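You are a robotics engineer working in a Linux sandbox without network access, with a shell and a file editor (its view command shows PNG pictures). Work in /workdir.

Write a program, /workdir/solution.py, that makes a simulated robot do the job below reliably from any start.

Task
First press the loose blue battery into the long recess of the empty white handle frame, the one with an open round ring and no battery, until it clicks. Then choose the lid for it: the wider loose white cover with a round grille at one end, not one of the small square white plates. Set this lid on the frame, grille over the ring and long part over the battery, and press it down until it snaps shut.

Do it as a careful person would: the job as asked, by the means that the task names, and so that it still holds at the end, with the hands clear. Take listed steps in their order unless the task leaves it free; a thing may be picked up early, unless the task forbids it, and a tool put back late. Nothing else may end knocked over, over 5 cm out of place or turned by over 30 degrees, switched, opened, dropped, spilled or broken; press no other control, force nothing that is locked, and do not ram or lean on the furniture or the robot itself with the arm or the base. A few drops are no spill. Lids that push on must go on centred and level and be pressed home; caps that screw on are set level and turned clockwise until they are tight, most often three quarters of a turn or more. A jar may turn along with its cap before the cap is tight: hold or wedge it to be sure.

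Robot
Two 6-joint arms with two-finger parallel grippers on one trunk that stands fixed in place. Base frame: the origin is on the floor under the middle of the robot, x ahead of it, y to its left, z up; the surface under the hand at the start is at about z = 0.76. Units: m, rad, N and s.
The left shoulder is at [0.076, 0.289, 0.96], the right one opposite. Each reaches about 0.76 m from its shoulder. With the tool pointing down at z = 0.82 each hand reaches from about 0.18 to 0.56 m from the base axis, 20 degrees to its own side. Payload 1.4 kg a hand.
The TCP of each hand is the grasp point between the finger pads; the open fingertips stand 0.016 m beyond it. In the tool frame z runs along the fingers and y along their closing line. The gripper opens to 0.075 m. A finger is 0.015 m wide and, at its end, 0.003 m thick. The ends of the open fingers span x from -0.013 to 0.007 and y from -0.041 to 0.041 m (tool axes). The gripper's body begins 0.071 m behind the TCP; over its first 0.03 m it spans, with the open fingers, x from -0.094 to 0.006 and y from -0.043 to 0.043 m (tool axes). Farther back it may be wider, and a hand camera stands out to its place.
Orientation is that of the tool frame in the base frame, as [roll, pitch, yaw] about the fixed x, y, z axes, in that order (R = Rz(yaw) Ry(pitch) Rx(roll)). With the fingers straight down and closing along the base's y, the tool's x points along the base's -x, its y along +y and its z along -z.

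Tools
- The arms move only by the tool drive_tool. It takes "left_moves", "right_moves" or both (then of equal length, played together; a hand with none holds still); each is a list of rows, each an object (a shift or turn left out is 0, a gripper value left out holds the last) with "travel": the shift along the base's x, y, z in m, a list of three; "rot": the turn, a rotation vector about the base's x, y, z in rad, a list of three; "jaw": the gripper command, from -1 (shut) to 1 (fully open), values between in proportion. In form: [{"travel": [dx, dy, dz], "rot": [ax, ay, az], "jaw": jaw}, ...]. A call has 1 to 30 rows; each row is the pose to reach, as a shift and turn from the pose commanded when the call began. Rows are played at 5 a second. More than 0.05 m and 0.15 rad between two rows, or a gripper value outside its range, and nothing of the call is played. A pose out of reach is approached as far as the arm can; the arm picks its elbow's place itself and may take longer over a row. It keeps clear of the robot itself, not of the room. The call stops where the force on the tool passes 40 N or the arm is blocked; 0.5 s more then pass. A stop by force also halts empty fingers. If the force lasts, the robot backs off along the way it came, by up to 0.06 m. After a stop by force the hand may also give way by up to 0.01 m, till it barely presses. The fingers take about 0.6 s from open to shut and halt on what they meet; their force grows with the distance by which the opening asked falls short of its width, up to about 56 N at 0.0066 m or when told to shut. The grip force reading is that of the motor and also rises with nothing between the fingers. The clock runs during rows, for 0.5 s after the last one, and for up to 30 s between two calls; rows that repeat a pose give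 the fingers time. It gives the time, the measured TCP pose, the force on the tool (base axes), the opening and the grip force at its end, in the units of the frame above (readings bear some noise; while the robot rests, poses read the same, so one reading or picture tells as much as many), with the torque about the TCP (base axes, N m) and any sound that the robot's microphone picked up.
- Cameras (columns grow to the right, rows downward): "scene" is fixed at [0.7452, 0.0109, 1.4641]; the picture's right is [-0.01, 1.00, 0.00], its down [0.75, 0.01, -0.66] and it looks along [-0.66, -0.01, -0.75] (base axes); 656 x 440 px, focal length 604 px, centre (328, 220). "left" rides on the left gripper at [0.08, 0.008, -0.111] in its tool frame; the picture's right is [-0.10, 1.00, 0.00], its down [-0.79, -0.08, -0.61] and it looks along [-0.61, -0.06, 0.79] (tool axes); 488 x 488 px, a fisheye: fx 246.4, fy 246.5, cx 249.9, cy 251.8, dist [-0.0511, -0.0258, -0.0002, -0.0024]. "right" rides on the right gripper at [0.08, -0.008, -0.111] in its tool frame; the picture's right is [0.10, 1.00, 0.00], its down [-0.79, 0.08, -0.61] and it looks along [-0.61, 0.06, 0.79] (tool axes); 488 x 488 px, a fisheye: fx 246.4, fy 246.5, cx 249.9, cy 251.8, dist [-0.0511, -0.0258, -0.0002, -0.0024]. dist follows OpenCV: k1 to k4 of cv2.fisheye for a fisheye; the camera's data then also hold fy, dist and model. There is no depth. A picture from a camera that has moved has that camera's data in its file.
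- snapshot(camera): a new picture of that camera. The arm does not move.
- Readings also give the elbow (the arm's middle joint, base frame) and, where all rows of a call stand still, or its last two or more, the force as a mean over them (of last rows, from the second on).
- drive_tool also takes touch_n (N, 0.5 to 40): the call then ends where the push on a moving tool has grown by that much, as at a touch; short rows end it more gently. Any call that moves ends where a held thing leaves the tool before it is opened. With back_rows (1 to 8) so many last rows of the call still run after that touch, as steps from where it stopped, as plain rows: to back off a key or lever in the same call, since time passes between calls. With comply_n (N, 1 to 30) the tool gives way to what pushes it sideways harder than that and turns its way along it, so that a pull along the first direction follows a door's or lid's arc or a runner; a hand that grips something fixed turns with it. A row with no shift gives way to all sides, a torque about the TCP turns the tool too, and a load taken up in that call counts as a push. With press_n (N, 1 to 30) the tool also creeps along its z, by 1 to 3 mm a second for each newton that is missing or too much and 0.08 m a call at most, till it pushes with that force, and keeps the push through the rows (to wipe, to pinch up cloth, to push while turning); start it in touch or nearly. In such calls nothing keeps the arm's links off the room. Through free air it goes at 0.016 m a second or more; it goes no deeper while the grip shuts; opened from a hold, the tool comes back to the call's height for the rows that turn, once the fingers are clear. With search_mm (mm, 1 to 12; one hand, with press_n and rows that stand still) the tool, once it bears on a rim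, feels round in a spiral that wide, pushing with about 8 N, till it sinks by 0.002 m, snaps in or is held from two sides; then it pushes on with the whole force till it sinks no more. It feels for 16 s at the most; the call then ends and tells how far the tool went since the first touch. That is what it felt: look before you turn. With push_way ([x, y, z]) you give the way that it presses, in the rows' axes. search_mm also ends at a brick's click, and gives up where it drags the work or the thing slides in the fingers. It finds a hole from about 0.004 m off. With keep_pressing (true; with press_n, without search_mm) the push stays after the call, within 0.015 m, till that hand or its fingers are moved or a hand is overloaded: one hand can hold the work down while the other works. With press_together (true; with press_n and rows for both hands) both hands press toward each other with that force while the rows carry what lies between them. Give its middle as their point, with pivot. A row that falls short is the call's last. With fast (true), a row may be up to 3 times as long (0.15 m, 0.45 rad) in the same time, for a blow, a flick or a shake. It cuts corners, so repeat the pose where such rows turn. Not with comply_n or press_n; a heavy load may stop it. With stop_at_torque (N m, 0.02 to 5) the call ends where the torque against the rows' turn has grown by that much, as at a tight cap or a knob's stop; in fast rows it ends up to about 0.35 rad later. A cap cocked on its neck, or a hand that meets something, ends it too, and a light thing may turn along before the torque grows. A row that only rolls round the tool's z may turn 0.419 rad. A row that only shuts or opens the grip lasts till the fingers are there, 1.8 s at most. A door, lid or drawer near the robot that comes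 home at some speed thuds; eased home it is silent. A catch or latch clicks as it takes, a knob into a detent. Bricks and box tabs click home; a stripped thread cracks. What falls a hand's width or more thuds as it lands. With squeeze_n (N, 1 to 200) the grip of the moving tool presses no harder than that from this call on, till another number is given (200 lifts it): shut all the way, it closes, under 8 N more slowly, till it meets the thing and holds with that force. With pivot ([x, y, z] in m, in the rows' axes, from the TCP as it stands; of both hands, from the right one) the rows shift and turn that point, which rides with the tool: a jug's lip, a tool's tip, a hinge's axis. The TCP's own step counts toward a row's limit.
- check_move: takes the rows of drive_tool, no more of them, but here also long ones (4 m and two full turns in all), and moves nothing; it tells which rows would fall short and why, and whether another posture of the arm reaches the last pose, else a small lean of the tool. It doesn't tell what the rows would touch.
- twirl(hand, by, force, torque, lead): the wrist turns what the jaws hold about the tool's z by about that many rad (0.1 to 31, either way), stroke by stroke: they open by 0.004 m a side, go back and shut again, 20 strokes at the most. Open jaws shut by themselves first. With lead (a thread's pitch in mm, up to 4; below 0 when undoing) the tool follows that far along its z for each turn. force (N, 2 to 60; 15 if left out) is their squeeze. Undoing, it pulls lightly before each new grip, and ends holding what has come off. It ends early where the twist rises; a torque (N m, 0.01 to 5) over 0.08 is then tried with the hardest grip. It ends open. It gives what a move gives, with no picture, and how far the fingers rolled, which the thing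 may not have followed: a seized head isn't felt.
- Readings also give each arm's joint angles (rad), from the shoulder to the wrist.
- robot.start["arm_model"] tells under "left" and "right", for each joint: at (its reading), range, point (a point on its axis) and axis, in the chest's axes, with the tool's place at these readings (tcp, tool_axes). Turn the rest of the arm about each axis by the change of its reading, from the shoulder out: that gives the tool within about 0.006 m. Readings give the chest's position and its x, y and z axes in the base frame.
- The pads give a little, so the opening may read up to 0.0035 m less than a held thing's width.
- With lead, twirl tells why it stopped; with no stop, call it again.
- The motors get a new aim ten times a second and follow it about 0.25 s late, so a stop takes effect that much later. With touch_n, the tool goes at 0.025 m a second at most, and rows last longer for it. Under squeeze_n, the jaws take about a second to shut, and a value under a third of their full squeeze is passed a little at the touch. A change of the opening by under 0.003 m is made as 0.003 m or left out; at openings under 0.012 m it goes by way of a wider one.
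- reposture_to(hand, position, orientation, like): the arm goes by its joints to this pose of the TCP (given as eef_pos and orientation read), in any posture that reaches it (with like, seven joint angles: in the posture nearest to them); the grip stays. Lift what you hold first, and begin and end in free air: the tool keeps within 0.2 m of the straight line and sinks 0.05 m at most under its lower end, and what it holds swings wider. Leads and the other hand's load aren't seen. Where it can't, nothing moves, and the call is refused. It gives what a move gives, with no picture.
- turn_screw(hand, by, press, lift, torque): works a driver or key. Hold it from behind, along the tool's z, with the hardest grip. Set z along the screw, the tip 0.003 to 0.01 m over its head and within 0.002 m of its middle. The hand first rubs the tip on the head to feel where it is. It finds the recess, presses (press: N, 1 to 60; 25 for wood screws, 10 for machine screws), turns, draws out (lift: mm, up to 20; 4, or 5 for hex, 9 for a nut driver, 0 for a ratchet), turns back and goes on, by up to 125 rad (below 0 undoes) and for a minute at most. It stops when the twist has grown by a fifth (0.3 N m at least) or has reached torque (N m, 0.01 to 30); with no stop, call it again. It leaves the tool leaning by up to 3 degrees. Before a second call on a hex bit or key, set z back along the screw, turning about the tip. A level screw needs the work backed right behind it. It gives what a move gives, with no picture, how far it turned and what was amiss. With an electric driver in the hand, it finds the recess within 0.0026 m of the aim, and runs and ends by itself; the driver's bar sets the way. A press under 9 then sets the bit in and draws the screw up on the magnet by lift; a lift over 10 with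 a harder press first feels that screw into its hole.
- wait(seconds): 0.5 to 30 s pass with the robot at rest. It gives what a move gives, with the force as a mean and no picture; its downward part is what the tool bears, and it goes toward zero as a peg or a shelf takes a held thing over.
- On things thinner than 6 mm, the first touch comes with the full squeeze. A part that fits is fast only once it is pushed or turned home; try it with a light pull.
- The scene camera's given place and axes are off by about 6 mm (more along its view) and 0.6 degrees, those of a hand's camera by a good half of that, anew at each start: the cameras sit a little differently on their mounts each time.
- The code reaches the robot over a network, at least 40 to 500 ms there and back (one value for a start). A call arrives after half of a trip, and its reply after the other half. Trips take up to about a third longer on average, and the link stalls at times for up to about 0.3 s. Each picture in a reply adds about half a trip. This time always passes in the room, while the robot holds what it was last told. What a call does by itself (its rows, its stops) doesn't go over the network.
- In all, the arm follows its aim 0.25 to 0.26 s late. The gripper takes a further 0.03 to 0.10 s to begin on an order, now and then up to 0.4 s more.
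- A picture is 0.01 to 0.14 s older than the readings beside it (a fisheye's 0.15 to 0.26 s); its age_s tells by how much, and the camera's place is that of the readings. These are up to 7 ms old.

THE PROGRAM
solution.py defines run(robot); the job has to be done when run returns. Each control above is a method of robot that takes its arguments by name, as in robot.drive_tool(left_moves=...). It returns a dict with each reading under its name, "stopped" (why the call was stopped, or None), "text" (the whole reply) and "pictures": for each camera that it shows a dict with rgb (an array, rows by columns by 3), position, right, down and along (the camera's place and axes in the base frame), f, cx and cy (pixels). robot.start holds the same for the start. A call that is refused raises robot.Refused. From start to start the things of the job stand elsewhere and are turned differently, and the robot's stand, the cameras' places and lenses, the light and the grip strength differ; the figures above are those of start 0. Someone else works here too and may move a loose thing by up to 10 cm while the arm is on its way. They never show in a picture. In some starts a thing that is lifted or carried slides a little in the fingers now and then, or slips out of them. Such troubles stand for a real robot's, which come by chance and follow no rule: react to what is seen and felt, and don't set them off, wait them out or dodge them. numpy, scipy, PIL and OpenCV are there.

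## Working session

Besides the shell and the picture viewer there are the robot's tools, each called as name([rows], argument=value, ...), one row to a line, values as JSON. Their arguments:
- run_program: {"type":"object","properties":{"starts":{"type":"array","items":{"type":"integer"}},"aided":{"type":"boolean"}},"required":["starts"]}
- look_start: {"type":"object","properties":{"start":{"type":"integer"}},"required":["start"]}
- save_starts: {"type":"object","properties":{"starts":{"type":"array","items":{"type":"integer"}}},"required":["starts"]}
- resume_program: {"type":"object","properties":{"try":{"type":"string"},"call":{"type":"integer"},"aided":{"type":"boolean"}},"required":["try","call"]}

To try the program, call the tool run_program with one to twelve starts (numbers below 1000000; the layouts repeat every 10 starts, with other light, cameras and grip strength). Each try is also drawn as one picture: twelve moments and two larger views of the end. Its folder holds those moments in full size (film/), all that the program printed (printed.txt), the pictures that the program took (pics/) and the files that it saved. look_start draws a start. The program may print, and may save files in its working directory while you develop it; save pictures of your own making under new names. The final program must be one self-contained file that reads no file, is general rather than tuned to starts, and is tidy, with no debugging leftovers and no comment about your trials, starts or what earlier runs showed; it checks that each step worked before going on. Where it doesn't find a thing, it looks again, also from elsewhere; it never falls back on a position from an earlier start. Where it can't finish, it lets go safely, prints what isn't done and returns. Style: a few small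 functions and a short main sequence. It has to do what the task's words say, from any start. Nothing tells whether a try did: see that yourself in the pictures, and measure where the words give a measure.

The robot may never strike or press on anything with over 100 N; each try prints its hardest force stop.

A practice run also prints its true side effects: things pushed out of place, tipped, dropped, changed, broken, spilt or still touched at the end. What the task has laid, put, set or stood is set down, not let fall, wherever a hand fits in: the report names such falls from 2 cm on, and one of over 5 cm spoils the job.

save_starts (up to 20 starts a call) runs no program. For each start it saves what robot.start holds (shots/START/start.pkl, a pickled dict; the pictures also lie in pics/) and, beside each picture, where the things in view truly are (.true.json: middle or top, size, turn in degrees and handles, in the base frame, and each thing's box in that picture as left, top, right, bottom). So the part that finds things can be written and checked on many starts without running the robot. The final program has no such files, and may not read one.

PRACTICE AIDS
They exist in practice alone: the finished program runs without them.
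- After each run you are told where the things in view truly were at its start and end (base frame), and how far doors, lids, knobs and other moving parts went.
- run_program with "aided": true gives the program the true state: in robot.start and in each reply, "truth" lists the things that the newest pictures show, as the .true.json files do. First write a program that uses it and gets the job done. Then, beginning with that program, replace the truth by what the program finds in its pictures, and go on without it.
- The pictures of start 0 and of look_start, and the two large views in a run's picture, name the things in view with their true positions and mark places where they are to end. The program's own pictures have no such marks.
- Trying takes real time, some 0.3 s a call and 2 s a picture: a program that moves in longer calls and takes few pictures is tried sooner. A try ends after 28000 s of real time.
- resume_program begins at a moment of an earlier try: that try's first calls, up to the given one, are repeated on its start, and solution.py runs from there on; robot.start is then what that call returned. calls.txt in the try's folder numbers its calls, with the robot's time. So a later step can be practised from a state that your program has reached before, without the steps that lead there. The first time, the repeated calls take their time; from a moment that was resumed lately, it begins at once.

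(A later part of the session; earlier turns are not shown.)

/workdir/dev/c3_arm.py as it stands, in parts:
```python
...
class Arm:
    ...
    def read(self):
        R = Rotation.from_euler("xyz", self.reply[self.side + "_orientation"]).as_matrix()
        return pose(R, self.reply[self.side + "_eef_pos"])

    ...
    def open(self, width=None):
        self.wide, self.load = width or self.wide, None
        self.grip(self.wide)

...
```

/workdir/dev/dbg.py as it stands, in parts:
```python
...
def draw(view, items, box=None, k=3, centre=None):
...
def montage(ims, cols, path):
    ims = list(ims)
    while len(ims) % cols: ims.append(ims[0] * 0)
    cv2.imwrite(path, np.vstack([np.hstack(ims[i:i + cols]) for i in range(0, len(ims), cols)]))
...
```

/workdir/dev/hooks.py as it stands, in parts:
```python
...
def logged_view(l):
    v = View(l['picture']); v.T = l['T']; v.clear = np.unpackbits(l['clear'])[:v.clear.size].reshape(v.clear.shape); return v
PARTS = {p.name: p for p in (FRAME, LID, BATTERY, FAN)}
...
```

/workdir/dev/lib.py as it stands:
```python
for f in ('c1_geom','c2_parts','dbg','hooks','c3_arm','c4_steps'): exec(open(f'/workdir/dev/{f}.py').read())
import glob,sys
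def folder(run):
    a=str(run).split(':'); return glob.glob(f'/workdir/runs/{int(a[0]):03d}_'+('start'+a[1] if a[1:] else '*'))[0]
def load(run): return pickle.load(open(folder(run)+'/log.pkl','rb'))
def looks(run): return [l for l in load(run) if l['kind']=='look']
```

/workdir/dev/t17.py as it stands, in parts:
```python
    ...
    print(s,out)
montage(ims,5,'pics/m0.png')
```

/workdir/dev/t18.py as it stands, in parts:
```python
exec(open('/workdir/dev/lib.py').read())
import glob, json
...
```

run_program(starts=[10,22,11,14,15,17], aided=true)

```text
start 10: the program ran to its end; ended at 511 s after 271 calls; force stops 0; side effects: none; picture: runs/053_start10/film.png
truly, at the start (base frame, m): handle frame middle [0.338, -0.043, 0.771], turned -103.0 degrees; rear shell middle [0.387, -0.2, 0.779], turned 90.0 degrees; battery cell middle [0.335, 0.17, 0.769], turned 90.0 degrees; screw tray middle [0.619, 0.028, 0.773], turned 94.0 degrees; screw tray middle [0.638, 0.115, 0.773], turned 96.0 degrees; driver bit middle [0.623, 0.315, 0.778], turned to 0.0 degrees (shut 0.0, open 360.0); vane wheel middle [0.438, 0.47, 0.783], turned to 0.0 degrees (shut 0.0, open 360.0); fan rotor middle [0.588, -0.422, 0.793], turned to 0.0 degrees (shut 0.0, open 360.0); motor housing middle [0.588, -0.422, 0.773], turned -135.0 degrees
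truly, at the end (base frame, m): handle frame middle [0.364, 0.012, 0.771], turned 90.0 degrees; air speed tester middle [0.497, 0.508, 0.778], turned 90.0 degrees; fan rotor middle [0.588, -0.422, 0.793], turned to 0.0 degrees (shut 0.0, open 360.0); motor housing middle [0.588, -0.422, 0.773], turned -135.0 degrees; rear shell middle [0.346, 0.014, 0.788], turned 89.0 degrees; driver bit middle [0.623, 0.315, 0.778], turned to 0.0 degrees (shut 0.0, open 360.0); battery cell middle [0.398, 0.012, 0.771], turned 90.0 degrees; cell charger cord middle [0.484, 0.7, 0.769]
truly, parts that move: driver bit turns from 0 (shut) to 360 (open) degrees: 0 at the start, 0 to 0 on the way, 0 at the end; vane wheel turns from 0 (shut) to 360 (open) degrees: 0 at the start, 0 to 0 on the way, 0 at the end; fan rotor turns from 0 (shut) to 360 (open) degrees: 0 at the start, 0 to 0 on the way, 0 at the end; fan rotor turns from 0 (shut) to 360 (open) degrees: 0 at the start, 0 to 0 on the way, 0 at the end; fan rotor turns from 0 (shut) to 360 (open) degrees: 0 at the start, 0 to 0 on the way, 0 at the end; driver lever turns from 0 (shut) to 7 (open) degrees: -0 at the start, -0 to -0 on the way, -0 at the end; fan button slides from 0 (shut) to 1 (open) mm: -0 at the start, -0 to -0 on the way, -0 at the end
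OK prepare
OK fit_battery
Trouble: the covered frame isn't seen.
Trouble: the frame isn't seen.
Trouble: the lid didn't snap.
Trouble: the frame isn't seen.
Trouble: the lid isn't seen in the hand.
NOT DONE fit_lid

start 22: the program ran to its end; ended at 355 s after 227 calls; force stops 0; side effects: none; picture: runs/053_start22/film.png
truly, at the start (base frame, m): handle frame middle [0.217, -0.07, 0.771], turned 9.0 degrees; rear shell middle [0.387, -0.15, 0.779], turned 90.0 degrees; battery cell middle [0.335, 0.22, 0.769], turned 90.0 degrees; screw tray middle [0.619, 0.078, 0.773], turned 94.0 degrees; screw tray middle [0.638, 0.165, 0.773], turned 96.0 degrees; fan rotor middle [0.588, -0.372, 0.793], turned to 0.0 degrees (shut 0.0, open 360.0); motor housing middle [0.588, -0.372, 0.773], turned -135.0 degrees; driver bit middle [0.623, 0.365, 0.778], turned to 0.0 degrees (shut 0.0, open 360.0)
truly, at the end (base frame, m): handle frame middle [0.357, 0.006, 0.771], turned 132.0 degrees; vane wheel middle [0.438, 0.52, 0.783], turned to 0.0 degrees (shut 0.0, open 360.0); air speed tester middle [0.496, 0.558, 0.778], turned 90.0 degrees; fan rotor middle [0.588, -0.372, 0.793], turned to 0.0 degrees (shut 0.0, open 360.0); motor housing middle [0.588, -0.372, 0.773], turned -135.0 degrees; driver bit middle [0.623, 0.365, 0.778], turned to 0.0 degrees (shut 0.0, open 360.0); rear shell middle [0.35, -0.006, 0.794], turned 89.0 degrees; battery cell middle [0.383, 0.029, 0.771], turned 133.0 degrees; fan button middle [0.335, 0.009, 0.768], slid to -0.0 (shut 0.0, open 0.001); screw tray middle [0.638, 0.165, 0.773], turned 96.0 degrees
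truly, parts that move: fan rotor turns from 0 (shut) to 360 (open) degrees: 0 at the start, 0 to 0 on the way, 0 at the end; driver bit turns from 0 (shut) to 360 (open) degrees: 0 at the start, 0 to 0 on the way, 0 at the end; vane wheel turns from 0 (shut) to 360 (open) degrees: 0 at the start, 0 to 0 on the way, 0 at the end; driver lever turns from 0 (shut) to 7 (open) degrees: -0 at the start, -0 to -0 on the way, -0 at the end; fan button slides from 0 (shut) to 1 (open) mm: -0 at the start, -0 to -0 on the way, -0 at the end; fan rotor turns from 0 (shut) to 360 (open) degrees: 0 at the start, 0 to 0 on the way, 0 at the end; fan rotor turns from 0 (shut) to 360 (open) degrees: 0 at the start, 0 to 0 on the way, 0 at the end
OK prepare
Trouble: the frame isn't seen.
OK fit_battery
Trouble: the lid didn't snap.
Trouble: the covered frame wasn't found.
Trouble: the frame wasn't found.
Trouble: the frame wasn't found.
Trouble: the frame wasn't found.
NOT DONE fit_lid

start 11: the program ran to its end; ended at 261 s after 158 calls; force stops 0; side effects: none; picture: runs/053_start11/film.png
truly, at the start (base frame, m): handle frame middle [0.275, 0.013, 0.771], turned -50.0 degrees; rear shell middle [0.437, -0.2, 0.779], turned 90.0 degrees; battery cell middle [0.385, 0.17, 0.769], turned 90.0 degrees; vane wheel middle [0.488, 0.47, 0.783], turned to 0.0 degrees (shut 0.0, open 360.0); screw tray middle [0.669, 0.028, 0.773], turned 94.0 degrees; screw tray middle [0.688, 0.115, 0.773], turned 96.0 degrees
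truly, at the end (base frame, m): handle frame middle [0.351, 0.015, 0.771], turned 95.0 degrees; rear shell middle [0.355, 0.012, 0.785], turned 94.0 degrees; screw tray middle [0.669, 0.028, 0.773], turned 94.0 degrees; motor plug middle [0.585, -0.379, 0.763], turned -130.0 degrees; motor lead middle [0.605, -0.392, 0.775]; screw tray middle [0.688, 0.115, 0.773], turned 96.0 degrees; fan rotor middle [0.638, -0.422, 0.793], turned to 0.0 degrees (shut 0.0, open 360.0); motor housing middle [0.638, -0.422, 0.773], turned -135.0 degrees
truly, parts that move: vane wheel turns from 0 (shut) to 360 (open) degrees: 0 at the start, 0 to 0 on the way, 0 at the end; fan rotor turns from 0 (shut) to 360 (open) degrees: 0 at the start, 0 to 0 on the way, 0 at the end; fan rotor turns from 0 (shut) to 360 (open) degrees: 0 at the start, 0 to 0 on the way, 0 at the end; fan rotor turns from 0 (shut) to 360 (open) degrees: 0 at the start, 0 to 0 on the way, 0 at the end; fan button slides from 0 (shut) to 1 (open) mm: -0 at the start, -0 to -0 on the way, -0 at the end; driver bit turns from 0 (shut) to 360 (open) degrees: 0 at the start, 0 to 0 on the way, 0 at the end
OK prepare
OK fit_battery
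Trouble: the covered frame isn't seen.
Trouble: the covered frame isn't seen.
Trouble: the covered frame isn't seen.
Trouble: the covered frame isn't seen.
Trouble: the covered frame isn't seen.
NOT DONE fit_lid

start 14: the program ran to its end; ended at 393 s after 208 calls; force stops 0; side effects: none; picture: runs/053_start14/film.png
truly, at the start (base frame, m): handle frame middle [0.255, 0.049, 0.771], turned 83.0 degrees; battery cell middle [0.335, 0.17, 0.769], turned 90.0 degrees; rear shell middle [0.387, -0.2, 0.779], turned 90.0 degrees; screw tray middle [0.619, 0.028, 0.773], turned 94.0 degrees; screw tray middle [0.638, 0.115, 0.773], turned 96.0 degrees; vane wheel middle [0.438, 0.47, 0.783], turned to 0.0 degrees (shut 0.0, open 360.0); motor lead middle [0.555, -0.392, 0.775]
truly, at the end (base frame, m): handle frame middle [0.36, 0.011, 0.771], turned 89.0 degrees; rear shell middle [0.346, 0.008, 0.788], turned 88.0 degrees; battery cell middle [0.395, 0.01, 0.771], turned 87.0 degrees; motor lead middle [0.555, -0.392, 0.775]; fan rotor middle [0.588, -0.422, 0.793], turned to 0.0 degrees (shut 0.0, open 360.0); screw tray middle [0.619, 0.028, 0.773], turned 94.0 degrees; motor housing middle [0.588, -0.422, 0.773], turned -135.0 degrees; screw tray middle [0.638, 0.115, 0.773], turned 96.0 degrees; cooling plate middle [0.669, -0.451, 0.762], turned 82.0 degrees
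truly, parts that move: vane wheel turns from 0 (shut) to 360 (open) degrees: 0 at the start, 0 to 0 on the way, 0 at the end; fan rotor turns from 0 (shut) to 360 (open) degrees: 0 at the start, 0 to 0 on the way, 0 at the end; driver bit turns from 0 (shut) to 360 (open) degrees: 0 at the start, 0 to 0 on the way, 0 at the end; fan button slides from 0 (shut) to 1 (open) mm: -0 at the start, -0 to -0 on the way, -0 at the end; fan rotor turns from 0 (shut) to 360 (open) degrees: 0 at the start, 0 to 0 on the way, 0 at the end; fan rotor turns from 0 (shut) to 360 (open) degrees: 0 at the start, 0 to 0 on the way, 0 at the end; driver lever turns from 0 (shut) to 7 (open) degrees: -0 at the start, -0 to -0 on the way, -0 at the end
OK prepare
OK fit_battery
Trouble: the lid didn't snap.
Trouble: the covered frame isn't seen.
Trouble: the covered frame isn't seen.
Trouble: the frame isn't seen.
Trouble: the covered frame isn't seen.
NOT DONE fit_lid

start 15: the program ran to its end; ended at 316 s after 184 calls; force stops 0; side effects: none; picture: runs/053_start15/film.png
truly, at the start (base frame, m): handle frame middle [0.332, 0.045, 0.771], turned -13.0 degrees; rear shell middle [0.387, -0.15, 0.779], turned 90.0 degrees; battery cell middle [0.335, 0.22, 0.769], turned 90.0 degrees; screw tray middle [0.619, 0.078, 0.773], turned 94.0 degrees; screw tray middle [0.638, 0.165, 0.773], turned 96.0 degrees
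truly, at the end (base frame, m): handle frame middle [0.351, -0.008, 0.771], turned 91.0 degrees; motor lead middle [0.556, -0.342, 0.775]; air speed tester middle [0.496, 0.558, 0.778], turned 90.0 degrees; fan rotor middle [0.588, -0.372, 0.793], turned to 0.0 degrees (shut 0.0, open 360.0); motor housing middle [0.588, -0.372, 0.773], turned -135.0 degrees; rear shell middle [0.356, -0.009, 0.785], turned 92.0 degrees; cell charger plug middle [0.438, 0.71, 0.83], turned 90.0 degrees; small screw middle [0.661, 0.303, 0.761], turned 76.0 degrees; small screw middle [0.666, 0.298, 0.761], turned 6.0 degrees; small screw middle [0.669, 0.287, 0.761], turned 101.0 degrees; screw tray middle [0.638, 0.165, 0.773], turned 96.0 degrees
truly, parts that move: vane wheel turns from 0 (shut) to 360 (open) degrees: 0 at the start, 0 to 0 on the way, 0 at the end; fan rotor turns from 0 (shut) to 360 (open) degrees: 0 at the start, 0 to 0 on the way, 0 at the end; driver bit turns from 0 (shut) to 360 (open) degrees: 0 at the start, 0 to 0 on the way, 0 at the end; fan rotor turns from 0 (shut) to 360 (open) degrees: 0 at the start, 0 to 0 on the way, 0 at the end; fan rotor turns from 0 (shut) to 360 (open) degrees: 0 at the start, 0 to 0 on the way, 0 at the end; fan button slides from 0 (shut) to 1 (open) mm: -0 at the start, -0 to -0 on the way, -0 at the end; driver lever turns from 0 (shut) to 7 (open) degrees: -0 at the start, -0 to -0 on the way, -0 at the end
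OK prepare
OK fit_battery
Trouble: the lid didn't snap.
Trouble: the covered frame isn't seen.
Trouble: the covered frame isn't seen.
Trouble: the covered frame isn't seen.
Trouble: the covered frame isn't seen.
NOT DONE fit_lid

start 17: the program ran to its end; ended at 297 s after 175 calls; force stops 0; side effects: none; picture: runs/053_start17/film.png
truly, at the start (base frame, m): handle frame middle [0.261, -0.029, 0.771], turned -165.0 degrees; rear shell middle [0.387, -0.25, 0.779], turned 90.0 degrees; battery cell middle [0.335, 0.12, 0.769], turned 90.0 degrees; screw tray middle [0.619, -0.022, 0.773], turned 94.0 degrees; fan rotor middle [0.588, -0.472, 0.793], turned to 0.0 degrees (shut 0.0, open 360.0); motor housing middle [0.588, -0.472, 0.773], turned -135.0 degrees; screw tray middle [0.638, 0.065, 0.773], turned 96.0 degrees; fan rotor middle [0.745, -0.173, 0.793], turned to 0.0 degrees (shut 0.0, open 360.0); motor housing middle [0.745, -0.173, 0.773], turned 142.0 degrees; vane wheel middle [0.438, 0.42, 0.783], turned to 0.0 degrees (shut 0.0, open 360.0)
truly, at the end (base frame, m): handle frame middle [0.26, -0.034, 0.771], turned -167.0 degrees; air speed tester middle [0.497, 0.458, 0.778], turned 90.0 degrees; cell charger plug middle [0.438, 0.61, 0.83], turned 90.0 degrees; rear shell middle [0.26, -0.036, 0.784], turned -167.0 degrees; fan rotor middle [0.588, -0.472, 0.793], turned to 0.0 degrees (shut 0.0, open 360.0); motor housing middle [0.588, -0.472, 0.773], turned -135.0 degrees; driver bit middle [0.623, 0.265, 0.778], turned to 0.0 degrees (shut 0.0, open 360.0); cell charger cord middle [0.484, 0.65, 0.769]
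truly, parts that move: fan rotor turns from 0 (shut) to 360 (open) degrees: 0 at the start, 0 to 0 on the way, 0 at the end; fan rotor turns from 0 (shut) to 360 (open) degrees: 0 at the start, 0 to 0 on the way, 0 at the end; vane wheel turns from 0 (shut) to 360 (open) degrees: 0 at the start, 0 to 0 on the way, 0 at the end; driver bit turns from 0 (shut) to 360 (open) degrees: 0 at the start, 0 to 0 on the way, 0 at the end; fan rotor turns from 0 (shut) to 360 (open) degrees: 0 at the start, 0 to 0 on the way, 0 at the end; driver lever turns from 0 (shut) to 7 (open) degrees: -0 at the start, -0 to -0 on the way, -0 at the end; charger switch turns from 0 (shut) to 20 (open) degrees: -0 at the start, -0 to -0 on the way, -0 at the end; fan button slides from 0 (shut) to 1 (open) mm: -0 at the start, -0 to -0 on the way, -0 at the end
OK prepare
OK fit_battery
Trouble: the lid isn't seen.
OK fit_lid
OK put_back
```

```bash
cd /workdir; cat > dev/sum.sh <<'E'
#!/bin/bash
# sum.sh run : the lid laying and the pinch in short
for d in /workdir/runs/$(printf %03d $1)_start*; do echo == $d | sed 's/.workdir.runs.//'
grep -B12 -A8 "find covered" $d/out.txt | grep -v "see frame" | grep " r\[\|covered" | sed 's/ t *[0-9.]* [lr] p\[[^]]*\]//; s/ b\[[^r]*//; s/ \+/ /g; s/\[ /[/g; s/\. / /g; s/\.\]/]/g' | cut -c1-110 | head -${2:-12}
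grep -A4 "held \|side " $d/out.txt | sed 's/ t *[0-9.]* [lr] p\[[^]]*\]//; s/ b\[[^r]*//; s/ \+/ /g; s/\[ /[/g; s/\. / /g; s/\.\]/]/g' | cut -c1-110
done
E
bash dev/sum.sh 53
```

```text
== 053_start10
 93 off[1 3 6] F[-2 0 1] w58.7 F[298 3] 179 r[-44.5 1.1 46 ] y0 t1 z21
 95 off[1 2 4] F[0 0 1] w58.7 F[298 3] 179 r[-44.5 2.1 34 ] y0 t0 z9
 97 off[3 1 7] F[0 2 3] w58.7 F[298 3] 179 r[-43.5 1.1 30 ] y0 t1 z4
 98 off[1 6 3] F[1 4 2] w58.7 F[299 3] 179 r[-48.5 -1.9 29 ] y1 t2 z2
 99 off[0 -1 2] F[-2 -3 2] w58.7 F[298 3] -179 r[-55.4 3.1 27 ] y-2 t1 z1
100 off[0 -1 2] F[-1 -0 0] w74.9 F[299 3] -179 r[-56.4 3.1 25 ] y-2 t2 z-1
101 off[-1 -2 -6] F[1 1 -3] w74.9 F[299 3] -179 r[-56.4 3.1 25 ] y-2 t2 z-1
102 off[-2 1 -2] F[0 0 -2] w74.9 F[299 3] -179 r[-56.4 3.1 25 ] y-2 t2 z-1
 find covered frame [(0.67, 0.88), (0.28, 0.56), (0.59, 0.68)] None
104 off[2 -0 5] F[-0 1 2] w9.9 F[299 3] -179 r[-56.4 3.1 25 ] y-2 t2 z-1
 see covered frame #28 fix [-1.5 -0.5 10.6 mm | -1.1 3.9 0.0 deg] 
106 off[-4 -1 -1] F[-3 -2 -2] w9.9 F[299 3] -179 r[-56.4 3.1 25 ] y-2 t2 z-1
 held c0.77 #55 [0.3 -0.3 -0.1 mm | -0.1 0.0 -0.5 deg]
202 off[-3 -1 3] F[-3 -1 1] w74.9 F[306 5] 180 r[-41.5 -11 57 ] y2 t44 z18
 side c0.67 #56 False
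204 off[-1 -2 3] F[-3 -3 2] w74.6 F[306 6] 180r[-41.5 -11 57 ] y2 t44 z18
205 off[-1 -4 -1] F[-1 -2 3] w29.4 F[306 9] 180r[-41.5 -11 59 ] y3 t44 z18
206 off[-2 3 -9] F[1 1 -2] w33.7 F[306 10] 180r[-41.5 -10 59 ] y3 t45 z17
207 off[-2 3 -9] F[0 1 -3] w33.3 F[306 10] 180r[-41.5 -10 60 ] y3 t45 z17
== 053_start11
 97 off[1 -1 4] F[-2 -2 0] w58.8 F[299 10] -177 r[-43.4 1.6 47 ] y0 t1 z22
 99 off[0 -1 3] F[-1 -2 0] w58.8 F[299 10] -177 r[-44.5 -0.4 35 ] y0 t2 z10
101 off[2 3 6] F[-1 0 2] w58.8 F[299 10] -177 r[-43.6 -1.4 30 ] y0 t2 z5
102 off[1 6 2] F[0 3 1] w58.8 F[299 10] -177 r[-49.6 -1.1 29 ] y1 t2 z2
103 off[-1 -1 1] F[-2 -4 1] w58.8 F[299 11] -175 r[-55.3 2.3 27 ] y-2 t1 z2
104 off[-0 -0 1] F[1 1 1] w74.7 F[300 11] -175 r[-55.2 3.3 25 ] y-1 t2 z-2
105 off[-0 -2 -8] F[1 -0 -2] w74.7 F[300 11] -175 r[-55.2 3.3 25 ] y-1 t2 z-2
106 off[-2 0 -0] F[1 -0 -0] w74.7 F[300 11] -175 r[-55.2 3.3 25 ] y-1 t2 z-2
 find covered frame [(0.89, 0.86), (0.26, 0.49), (0.79, 0.88)] [0.322 0.008]
109 off[-2 0 -0] F[0 0 -1] w74.7 F[300 11] -175 r[-55.2 3.3 25 ] y-1 t2 z-2
110 off[3 1 -1] F[1 1 -0] w59.9 F[300 11] -175 r[-55.2 3.3 25 ] y-1 t2 z-2
111 off[2 3 3] F[-5 3 1] w59.9 F[300 11] -175r[-55.2 3.3 25 ] y-1 t2 z-2
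== 053_start14
 78 off[1 2 6] F[1 0 2] w58.7 F[300 7] 180 r[-44.5 1 47 ] y0 t1 z22
 80 off[-1 -0 4] F[-0 -3 1] w58.7 F[300 7] 180 r[-42.5 -2 36 ] y0 t2 z11
 82 off[-0 3 5] F[-0 1 1] w58.7 F[300 7] 180 r[-41.5 -1 30 ] y0 t1 z6
 83 off[-4 5 2] F[0 6 1] w58.7 F[303 7] -179 r[-42.5 -0.2 30 ] y0 t2 z5
 84 off[-1 1 2] F[-3 -4 1] w58.7 F[314 9] 180 r[-40.5 -2 29 ] y1 t1 z4
 85 off[-1 1 2] F[-3 -4 0] w74.5 F[314 9] 180 r[-40.5 -1 28 ] y1 t2 z2
 86 off[-0 -1 -6] F[-1 0 -2] w74.5 F[314 9] 180 r[-40.5 -1 28 ] y1 t2 z2
 87 off[1 2 -1] F[-2 0 -0] w74.5 F[314 9] 180 r[-40.5 -1 28 ] y1 t2 z2
 find covered frame [(0.9, 0.92), (0.34, 0.48), (0.82, 0.94)] [0.346 0.016]
 90 off[1 2 -1] F[-2 0 -1] w74.5 F[314 9] 180 r[-40.5 -1 28 ] y1 t2 z2
 91 off[0 -0 -1] F[-1 -1 -0] w59.8 F[314 9] 180 r[-40.5 -1 28 ] y1 t2 z2
 92 off[0 -0 5] F[7 -4 1] w59.8 F[314 9] 180r[-40.5 -1 28 ] y1 t2 z2
 held c0.93 #30 [0.4 1.2 -0.2 mm | 0.6 0.1 0.7 deg]
104 off[1 -1 4] F[-1 -1 2] w74.5 F[304 6] 179 r[-40.3 -12.8 59 ] y-1 t43 z17
 side c0.36 #31 False
106 off[-3 -3 3] F[-5 -5 2] w74.5 F[305 8] 179r[-41.3 -12.8 58 ] y-1 t43 z17
107 off[-3 -11 -6] F[-2 -3 0] w29.9 F[308 14] 179r[-40.3 -12.8 63 ] y0 t44 z22
108 off[1 5 -6] F[5 0 -2] w33.8 F[307 15] 179r[-41.3 -11.8 63 ] y0 t45 z22
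109 off[1 5 -6] F[4 1 -2] w33.1 F[307 15] 179r[-41.3 -11.8 63 ] y0 t45 z22
== 053_start15
 78 off[-1 -2 1] F[-6 -5 -0] w58.9 F[302 -12] -176 r[-43.4 1.4 45 ] y0 t0 z20
 80 off[2 1 4] F[-2 -4 2] w58.9 F[302 -12] -176 r[-43.4 0.4 34 ] y1 t0 z10
 82 off[3 3 8] F[0 -0 3] w58.9 F[302 -12] -176 r[-45.4 1.6 30 ] y0 t0 z6
 83 off[1 7 4] F[1 4 2] w58.9 F[303 -12] -176 r[-49.6 -1.1 29 ] y1 t1 z3
 84 off[1 0 3] F[-1 -2 1] w58.9 F[302 -12] -175 r[-56.4 1.4 26 ] y0 t0 z2
 85 off[2 1 2] F[-0 0 1] w74.9 F[303 -12] -175 r[-57.4 1.5 25 ] y0 t2 z-1
 86 off[-2 -2 -5] F[-1 -0 -2] w74.9 F[303 -12] -175 r[-57.4 1.5 25 ] y0 t2 z-1
 87 off[-1 0 -3] F[-2 1 -1] w74.9 F[303 -12] -175 r[-57.4 1.5 25 ] y0 t2 z-1
 find covered frame [(0.68, 0.82), (0.33, 0.5), (0.28, 0.34)] None
 89 off[2 -1 3] F[0 1 3] w9.9 F[303 -12] -175 r[-57.4 1.5 25 ] y0 t2 z-1
 91 off[-0 -0 1] F[-4 0 -0] w9.9 F[303 -12] -175 r[-57.4 1.5 25 ] y0 t2 z-1
 93 off[-1 -1 0] F[-7 5 -1] w9.9 F[303 -12] -175r[-57.4 1.5 25 ] y0 t2 z-1
 held c0.95 #34 [-0.5 0.4 -0.9 mm | 1.1 0.1 -0.5 deg]
115 off[3 0 5] F[0 -0 2] w74.9 F[294 -12] -176 r[-58.2 -9.6 56 ] y1 t43 z13
 side c0.63 #35 False
117 off[-0 -2 5] F[-3 -3 2] w74.9 F[296 -11] -175 r[-57.4 -9.5 56 ] y0 t43 z13
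118 off[-0 -3 2] F[-1 -1 2] w26.4 F[296 -8] -175 r[-58.3 -9.4 57 ] y1 t43 z12
119 off[-2 5 -11] F[3 0 -3] w33.8 F[296 -7] -175 r[-58.3 -8.4 57 ] y1 t43 z12
120 off[-2 5 -11] F[3 0 -3] w33.3 F[296 -7] -175 r[-58.3 -8.4 57 ] y1 t43 z12
== 053_start17
115 off[-1 -1 3] F[-2 -4 -0] w58.9 F[308 5] -179 r[-42.5 0.8 43 ] y-1 t1 z17
117 off[-0 -0 3] F[-2 -3 0] w58.9 F[308 5] -179 r[-41.5 -1.2 34 ] y-1 t3 z6
119 off[-1 -1 6] F[-3 -3 3] w58.9 F[308 6] -179 r[-41.5 -1.2 29 ] y-1 t4 z0
120 off[-2 7 5] F[2 4 3] w58.9 F[309 5] -179 r[-43.6 -4.1 28 ] y-1 t4 z0
121 off[-1 2 5] F[-2 -3 2] w58.9 F[310 11] 179 r[-50.5 -1 28 ] y1 t4 z-1
122 off[-2 2 4] F[-2 -1 2] w74.9 F[310 11] 179 r[-50.5 0 28 ] y2 t4 z-1
123 off[-3 -2 -8] F[3 4 -2] w74.9 F[310 11] 179 r[-50.5 0 27 ] y1 t3 z-2
124 off[-1 2 -3] F[-3 1 -2] w74.9 F[310 11] 179 r[-50.5 0 27 ] y1 t3 z-2
 find covered frame [(0.32, 0.79), (0.64, 0.86), (0.22, -0.04)] None
126 off[0 -1 5] F[1 1 1] w74.5 F[310 11] 179 r[-50.5 0 27 ] y1 t3 z-2
128 off[1 -0 3] F[-4 0 -0] w74.5 F[310 11] 179 r[-50.5 0 27 ] y1 t3 z-2
130 off[1 -2 1] F[4 -3 2] w74.5 F[310 11] 179 r[-50.5 0 27 ] y1 t3 z-2
 held c0.92 #44 [0.4 0.6 0.8 mm | 0.4 -0.6 0.3 deg]
145 off[-3 -2 -1] F[-4 -1 1] w74.9 F[295 2] 179r[-50.3 -12 55 ] y0 t43 z15
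 side c0.66 #45 False
147 off[5 -4 9] F[-5 -6 4] w74.9 F[304 12] 180r[-49.5 -11 50 ] y0 t42 z9
148 off[2 -3 2] F[-2 -2 2] w25.0 ['heard: snap'] F[300 14] 179r[-49.3 -9 48 ] y0 t45 z7
149 off[-0 -8 -3] F[-3 -4 2] w74.9 F[301 16] 179r[-50.3 -9 48 ] y0 t45 z7
150 off[2 -0 -4] F[1 1 -2] w74.9 F[297 11] 179r[-49.3 -9 49 ] y-1 t45 z9
== 053_start22
 94 off[-3 -2 -6] F[1 1 -2] w59.0 F[298 -10] 180 r[-42.5 0 43 ] y-1 t3 z17
 96 off[1 0 2] F[0 0 0] w59.0 F[298 -10] 180 r[-43.5 3 34 ] y-1 t2 z8
 98 off[2 3 6] F[0 0 3] w59.0 F[298 -10] 180 r[-45.5 1 30 ] y-1 t2 z3
 99 off[-0 3 -0] F[1 4 0] w59.0 F[299 -11] 179 r[-49.5 1 25 ] y0 t1 z-1
100 off[-1 1 1] F[-1 -0 1] w59.0 F[304 -7] 179 r[-49.5 1 25 ] y0 t1 z0
101 off[-2 0 1] F[-2 -2 1] w74.8 F[304 -7] 179 r[-50.5 1 24 ] y0 t0 z-1
102 off[-2 -2 -7] F[-0 -0 -1] w74.8 F[304 -7] 179 r[-50.5 1 24 ] y0 t0 z-1
103 off[-1 -0 -1] F[-1 1 -1] w74.8 F[304 -7] 179 r[-50.5 1 24 ] y0 t0 z-1
 find covered frame [(0.97, 0.86), (0.27, 0.52), (0.96, 0.85)] [0.307 -0.012]
106 off[-0 -0 -1] F[-2 1 -2] w74.8 F[304 -7] 179 r[-50.5 1 24 ] y0 t0 z-1
107 off[1 -1 -1] F[3 0 -1] w59.8 F[304 -7] 179 r[-50.5 1 24 ] y0 t0 z-1
108 off[-1 1 4] F[-6 6 -1] w59.8 F[304 -7] 179r[-50.5 1 24 ] y0 t0 z-1
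 held c0.56 #30 False
117 off[-3 -0 2] F[-3 -2 1] w74.8 F[319 -27] -141 r[-27.6 2.5 48 ] y-38 t43 z-4
 side c0.09 #31 False
119 off[3 -5 13] F[-4 -8 6] w74.8 F[320 -27] -141 r[-39.8 -3 45 ] y-34 t41 z-4
120 off[-2 -5 4] F[-2 -5 3] w11.9 F[320 -27] -141 r[-49.7 -16.9 54 ] y-38 t44 z12
121 off[1 13 -10] F[2 3 -1] w33.7 F[320 -27] -141 r[-49.7 -16.9 55 ] y-38 t44 z12
122 off[1 13 -10] F[2 4 -1] w33.2 F[320 -27] -141 r[-49.7 -16.9 55 ] y-38 t44 z12
```

```bash
cd /workdir; cat > dev/t19.py <<'E'
exec(open('/workdir/dev/lib.py').read())
ims=[]
for a in sys.argv[1:]:
    run,i=a.split('/'); l=looks(run)[int(i)]; v=logged_view(l); im=draw(v,[(PARTS[n],v.T@T) for n,T,s in l['fits'][-3:]],k=1.5)[:480,130:610].copy()
    cv2.putText(im,a+' '+' '.join('%s %.2f'%(n[0],s) for n,T,s in l['fits']),(5,20),0,0.6,(255,255,255)); ims.append(im)
montage(ims,4,'pics/m0.png')
E
python3 dev/t19.py 53:10/56 53:14/31 53:15/35 53:17/45 53:17/44 53:22/30 53:22/31 53:14/30; grep -B6 "Trouble" runs/053_start17/out.txt | cut -c1-150; grep -m1 -B6 "Trouble" runs/053_start22/out.txt | cut -c1-150
```

```text
 76 t117.8 l p[418. 239. 882.] off[-2. -1.  2.] F[-4.  0.  1.] w9.7   F[308.   5.] -179 b[-86.5  -0.4  11. ] y1 t6 z1
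     see lid  #23 fix [   0.8    1.2   -4.7 mm |   3.9  -3.3  -0.3 deg] 
 78 t120.7 l p[269. 359. 950.] off[-1. -1. -0.] F[ 2. -0.  1.] w9.7   F[308.   5.] -179 b[-86.5  -0.4  11. ] y1 t6 z1
   plan left cost -25 [  -0.0   -0.0   35.0 mm |   0.0   0.0  90.0 deg]
 80 t123.3 l p[268. 360. 950.] off[-2. -0. -0.] F[ 2. -0.  0.] w74.5   F[308.   5.] -179 b[-86.5  -0.4  11. ] y1 t6 z1
 81 t126.7 l p[302.  18. 874.] off[1. 1. 2.] F[-1.  4. -0.] w74.5   F[308.   5.] -179 b[-86.5  -0.4  11. ] y1 t6 z1
Trouble: the lid isn't seen.
 13 t 11.0 l p[271. 360. 951.] off[ 1. -0.  1.] F[ 1. -0.  1.] w51.9   F[209. -19.] 99 
 14 t 14.8 l p[220. -61. 850.] off[2. 1. 2.] F[-2.  4. -0.] w51.9   F[209. -19.] 99 
     see frame f0.95 #2 fix [  -0.2    0.2    5.7 mm |   1.6   1.1   0.0 deg] moved [ 0.6 16.5] -2.0
 16 t 17.9 l p[218. -44. 811.] off[ 0. -2.  5.] F[-1.  0.  2.] w51.9   F[209. -19.] 99 
     see frame f0.85 #3 fix [  -0.2    0.0    0.7 mm |   0.3   1.2   0.0 deg] moved [ 2.6 -0.2] 0.5
 18 t 20.8 l p[221. -45. 784.] off[-1.  0.  4.] F[-2.  1.  2.] w51.9   F[210. -19.] 99 
Trouble: the frame isn't seen.
```

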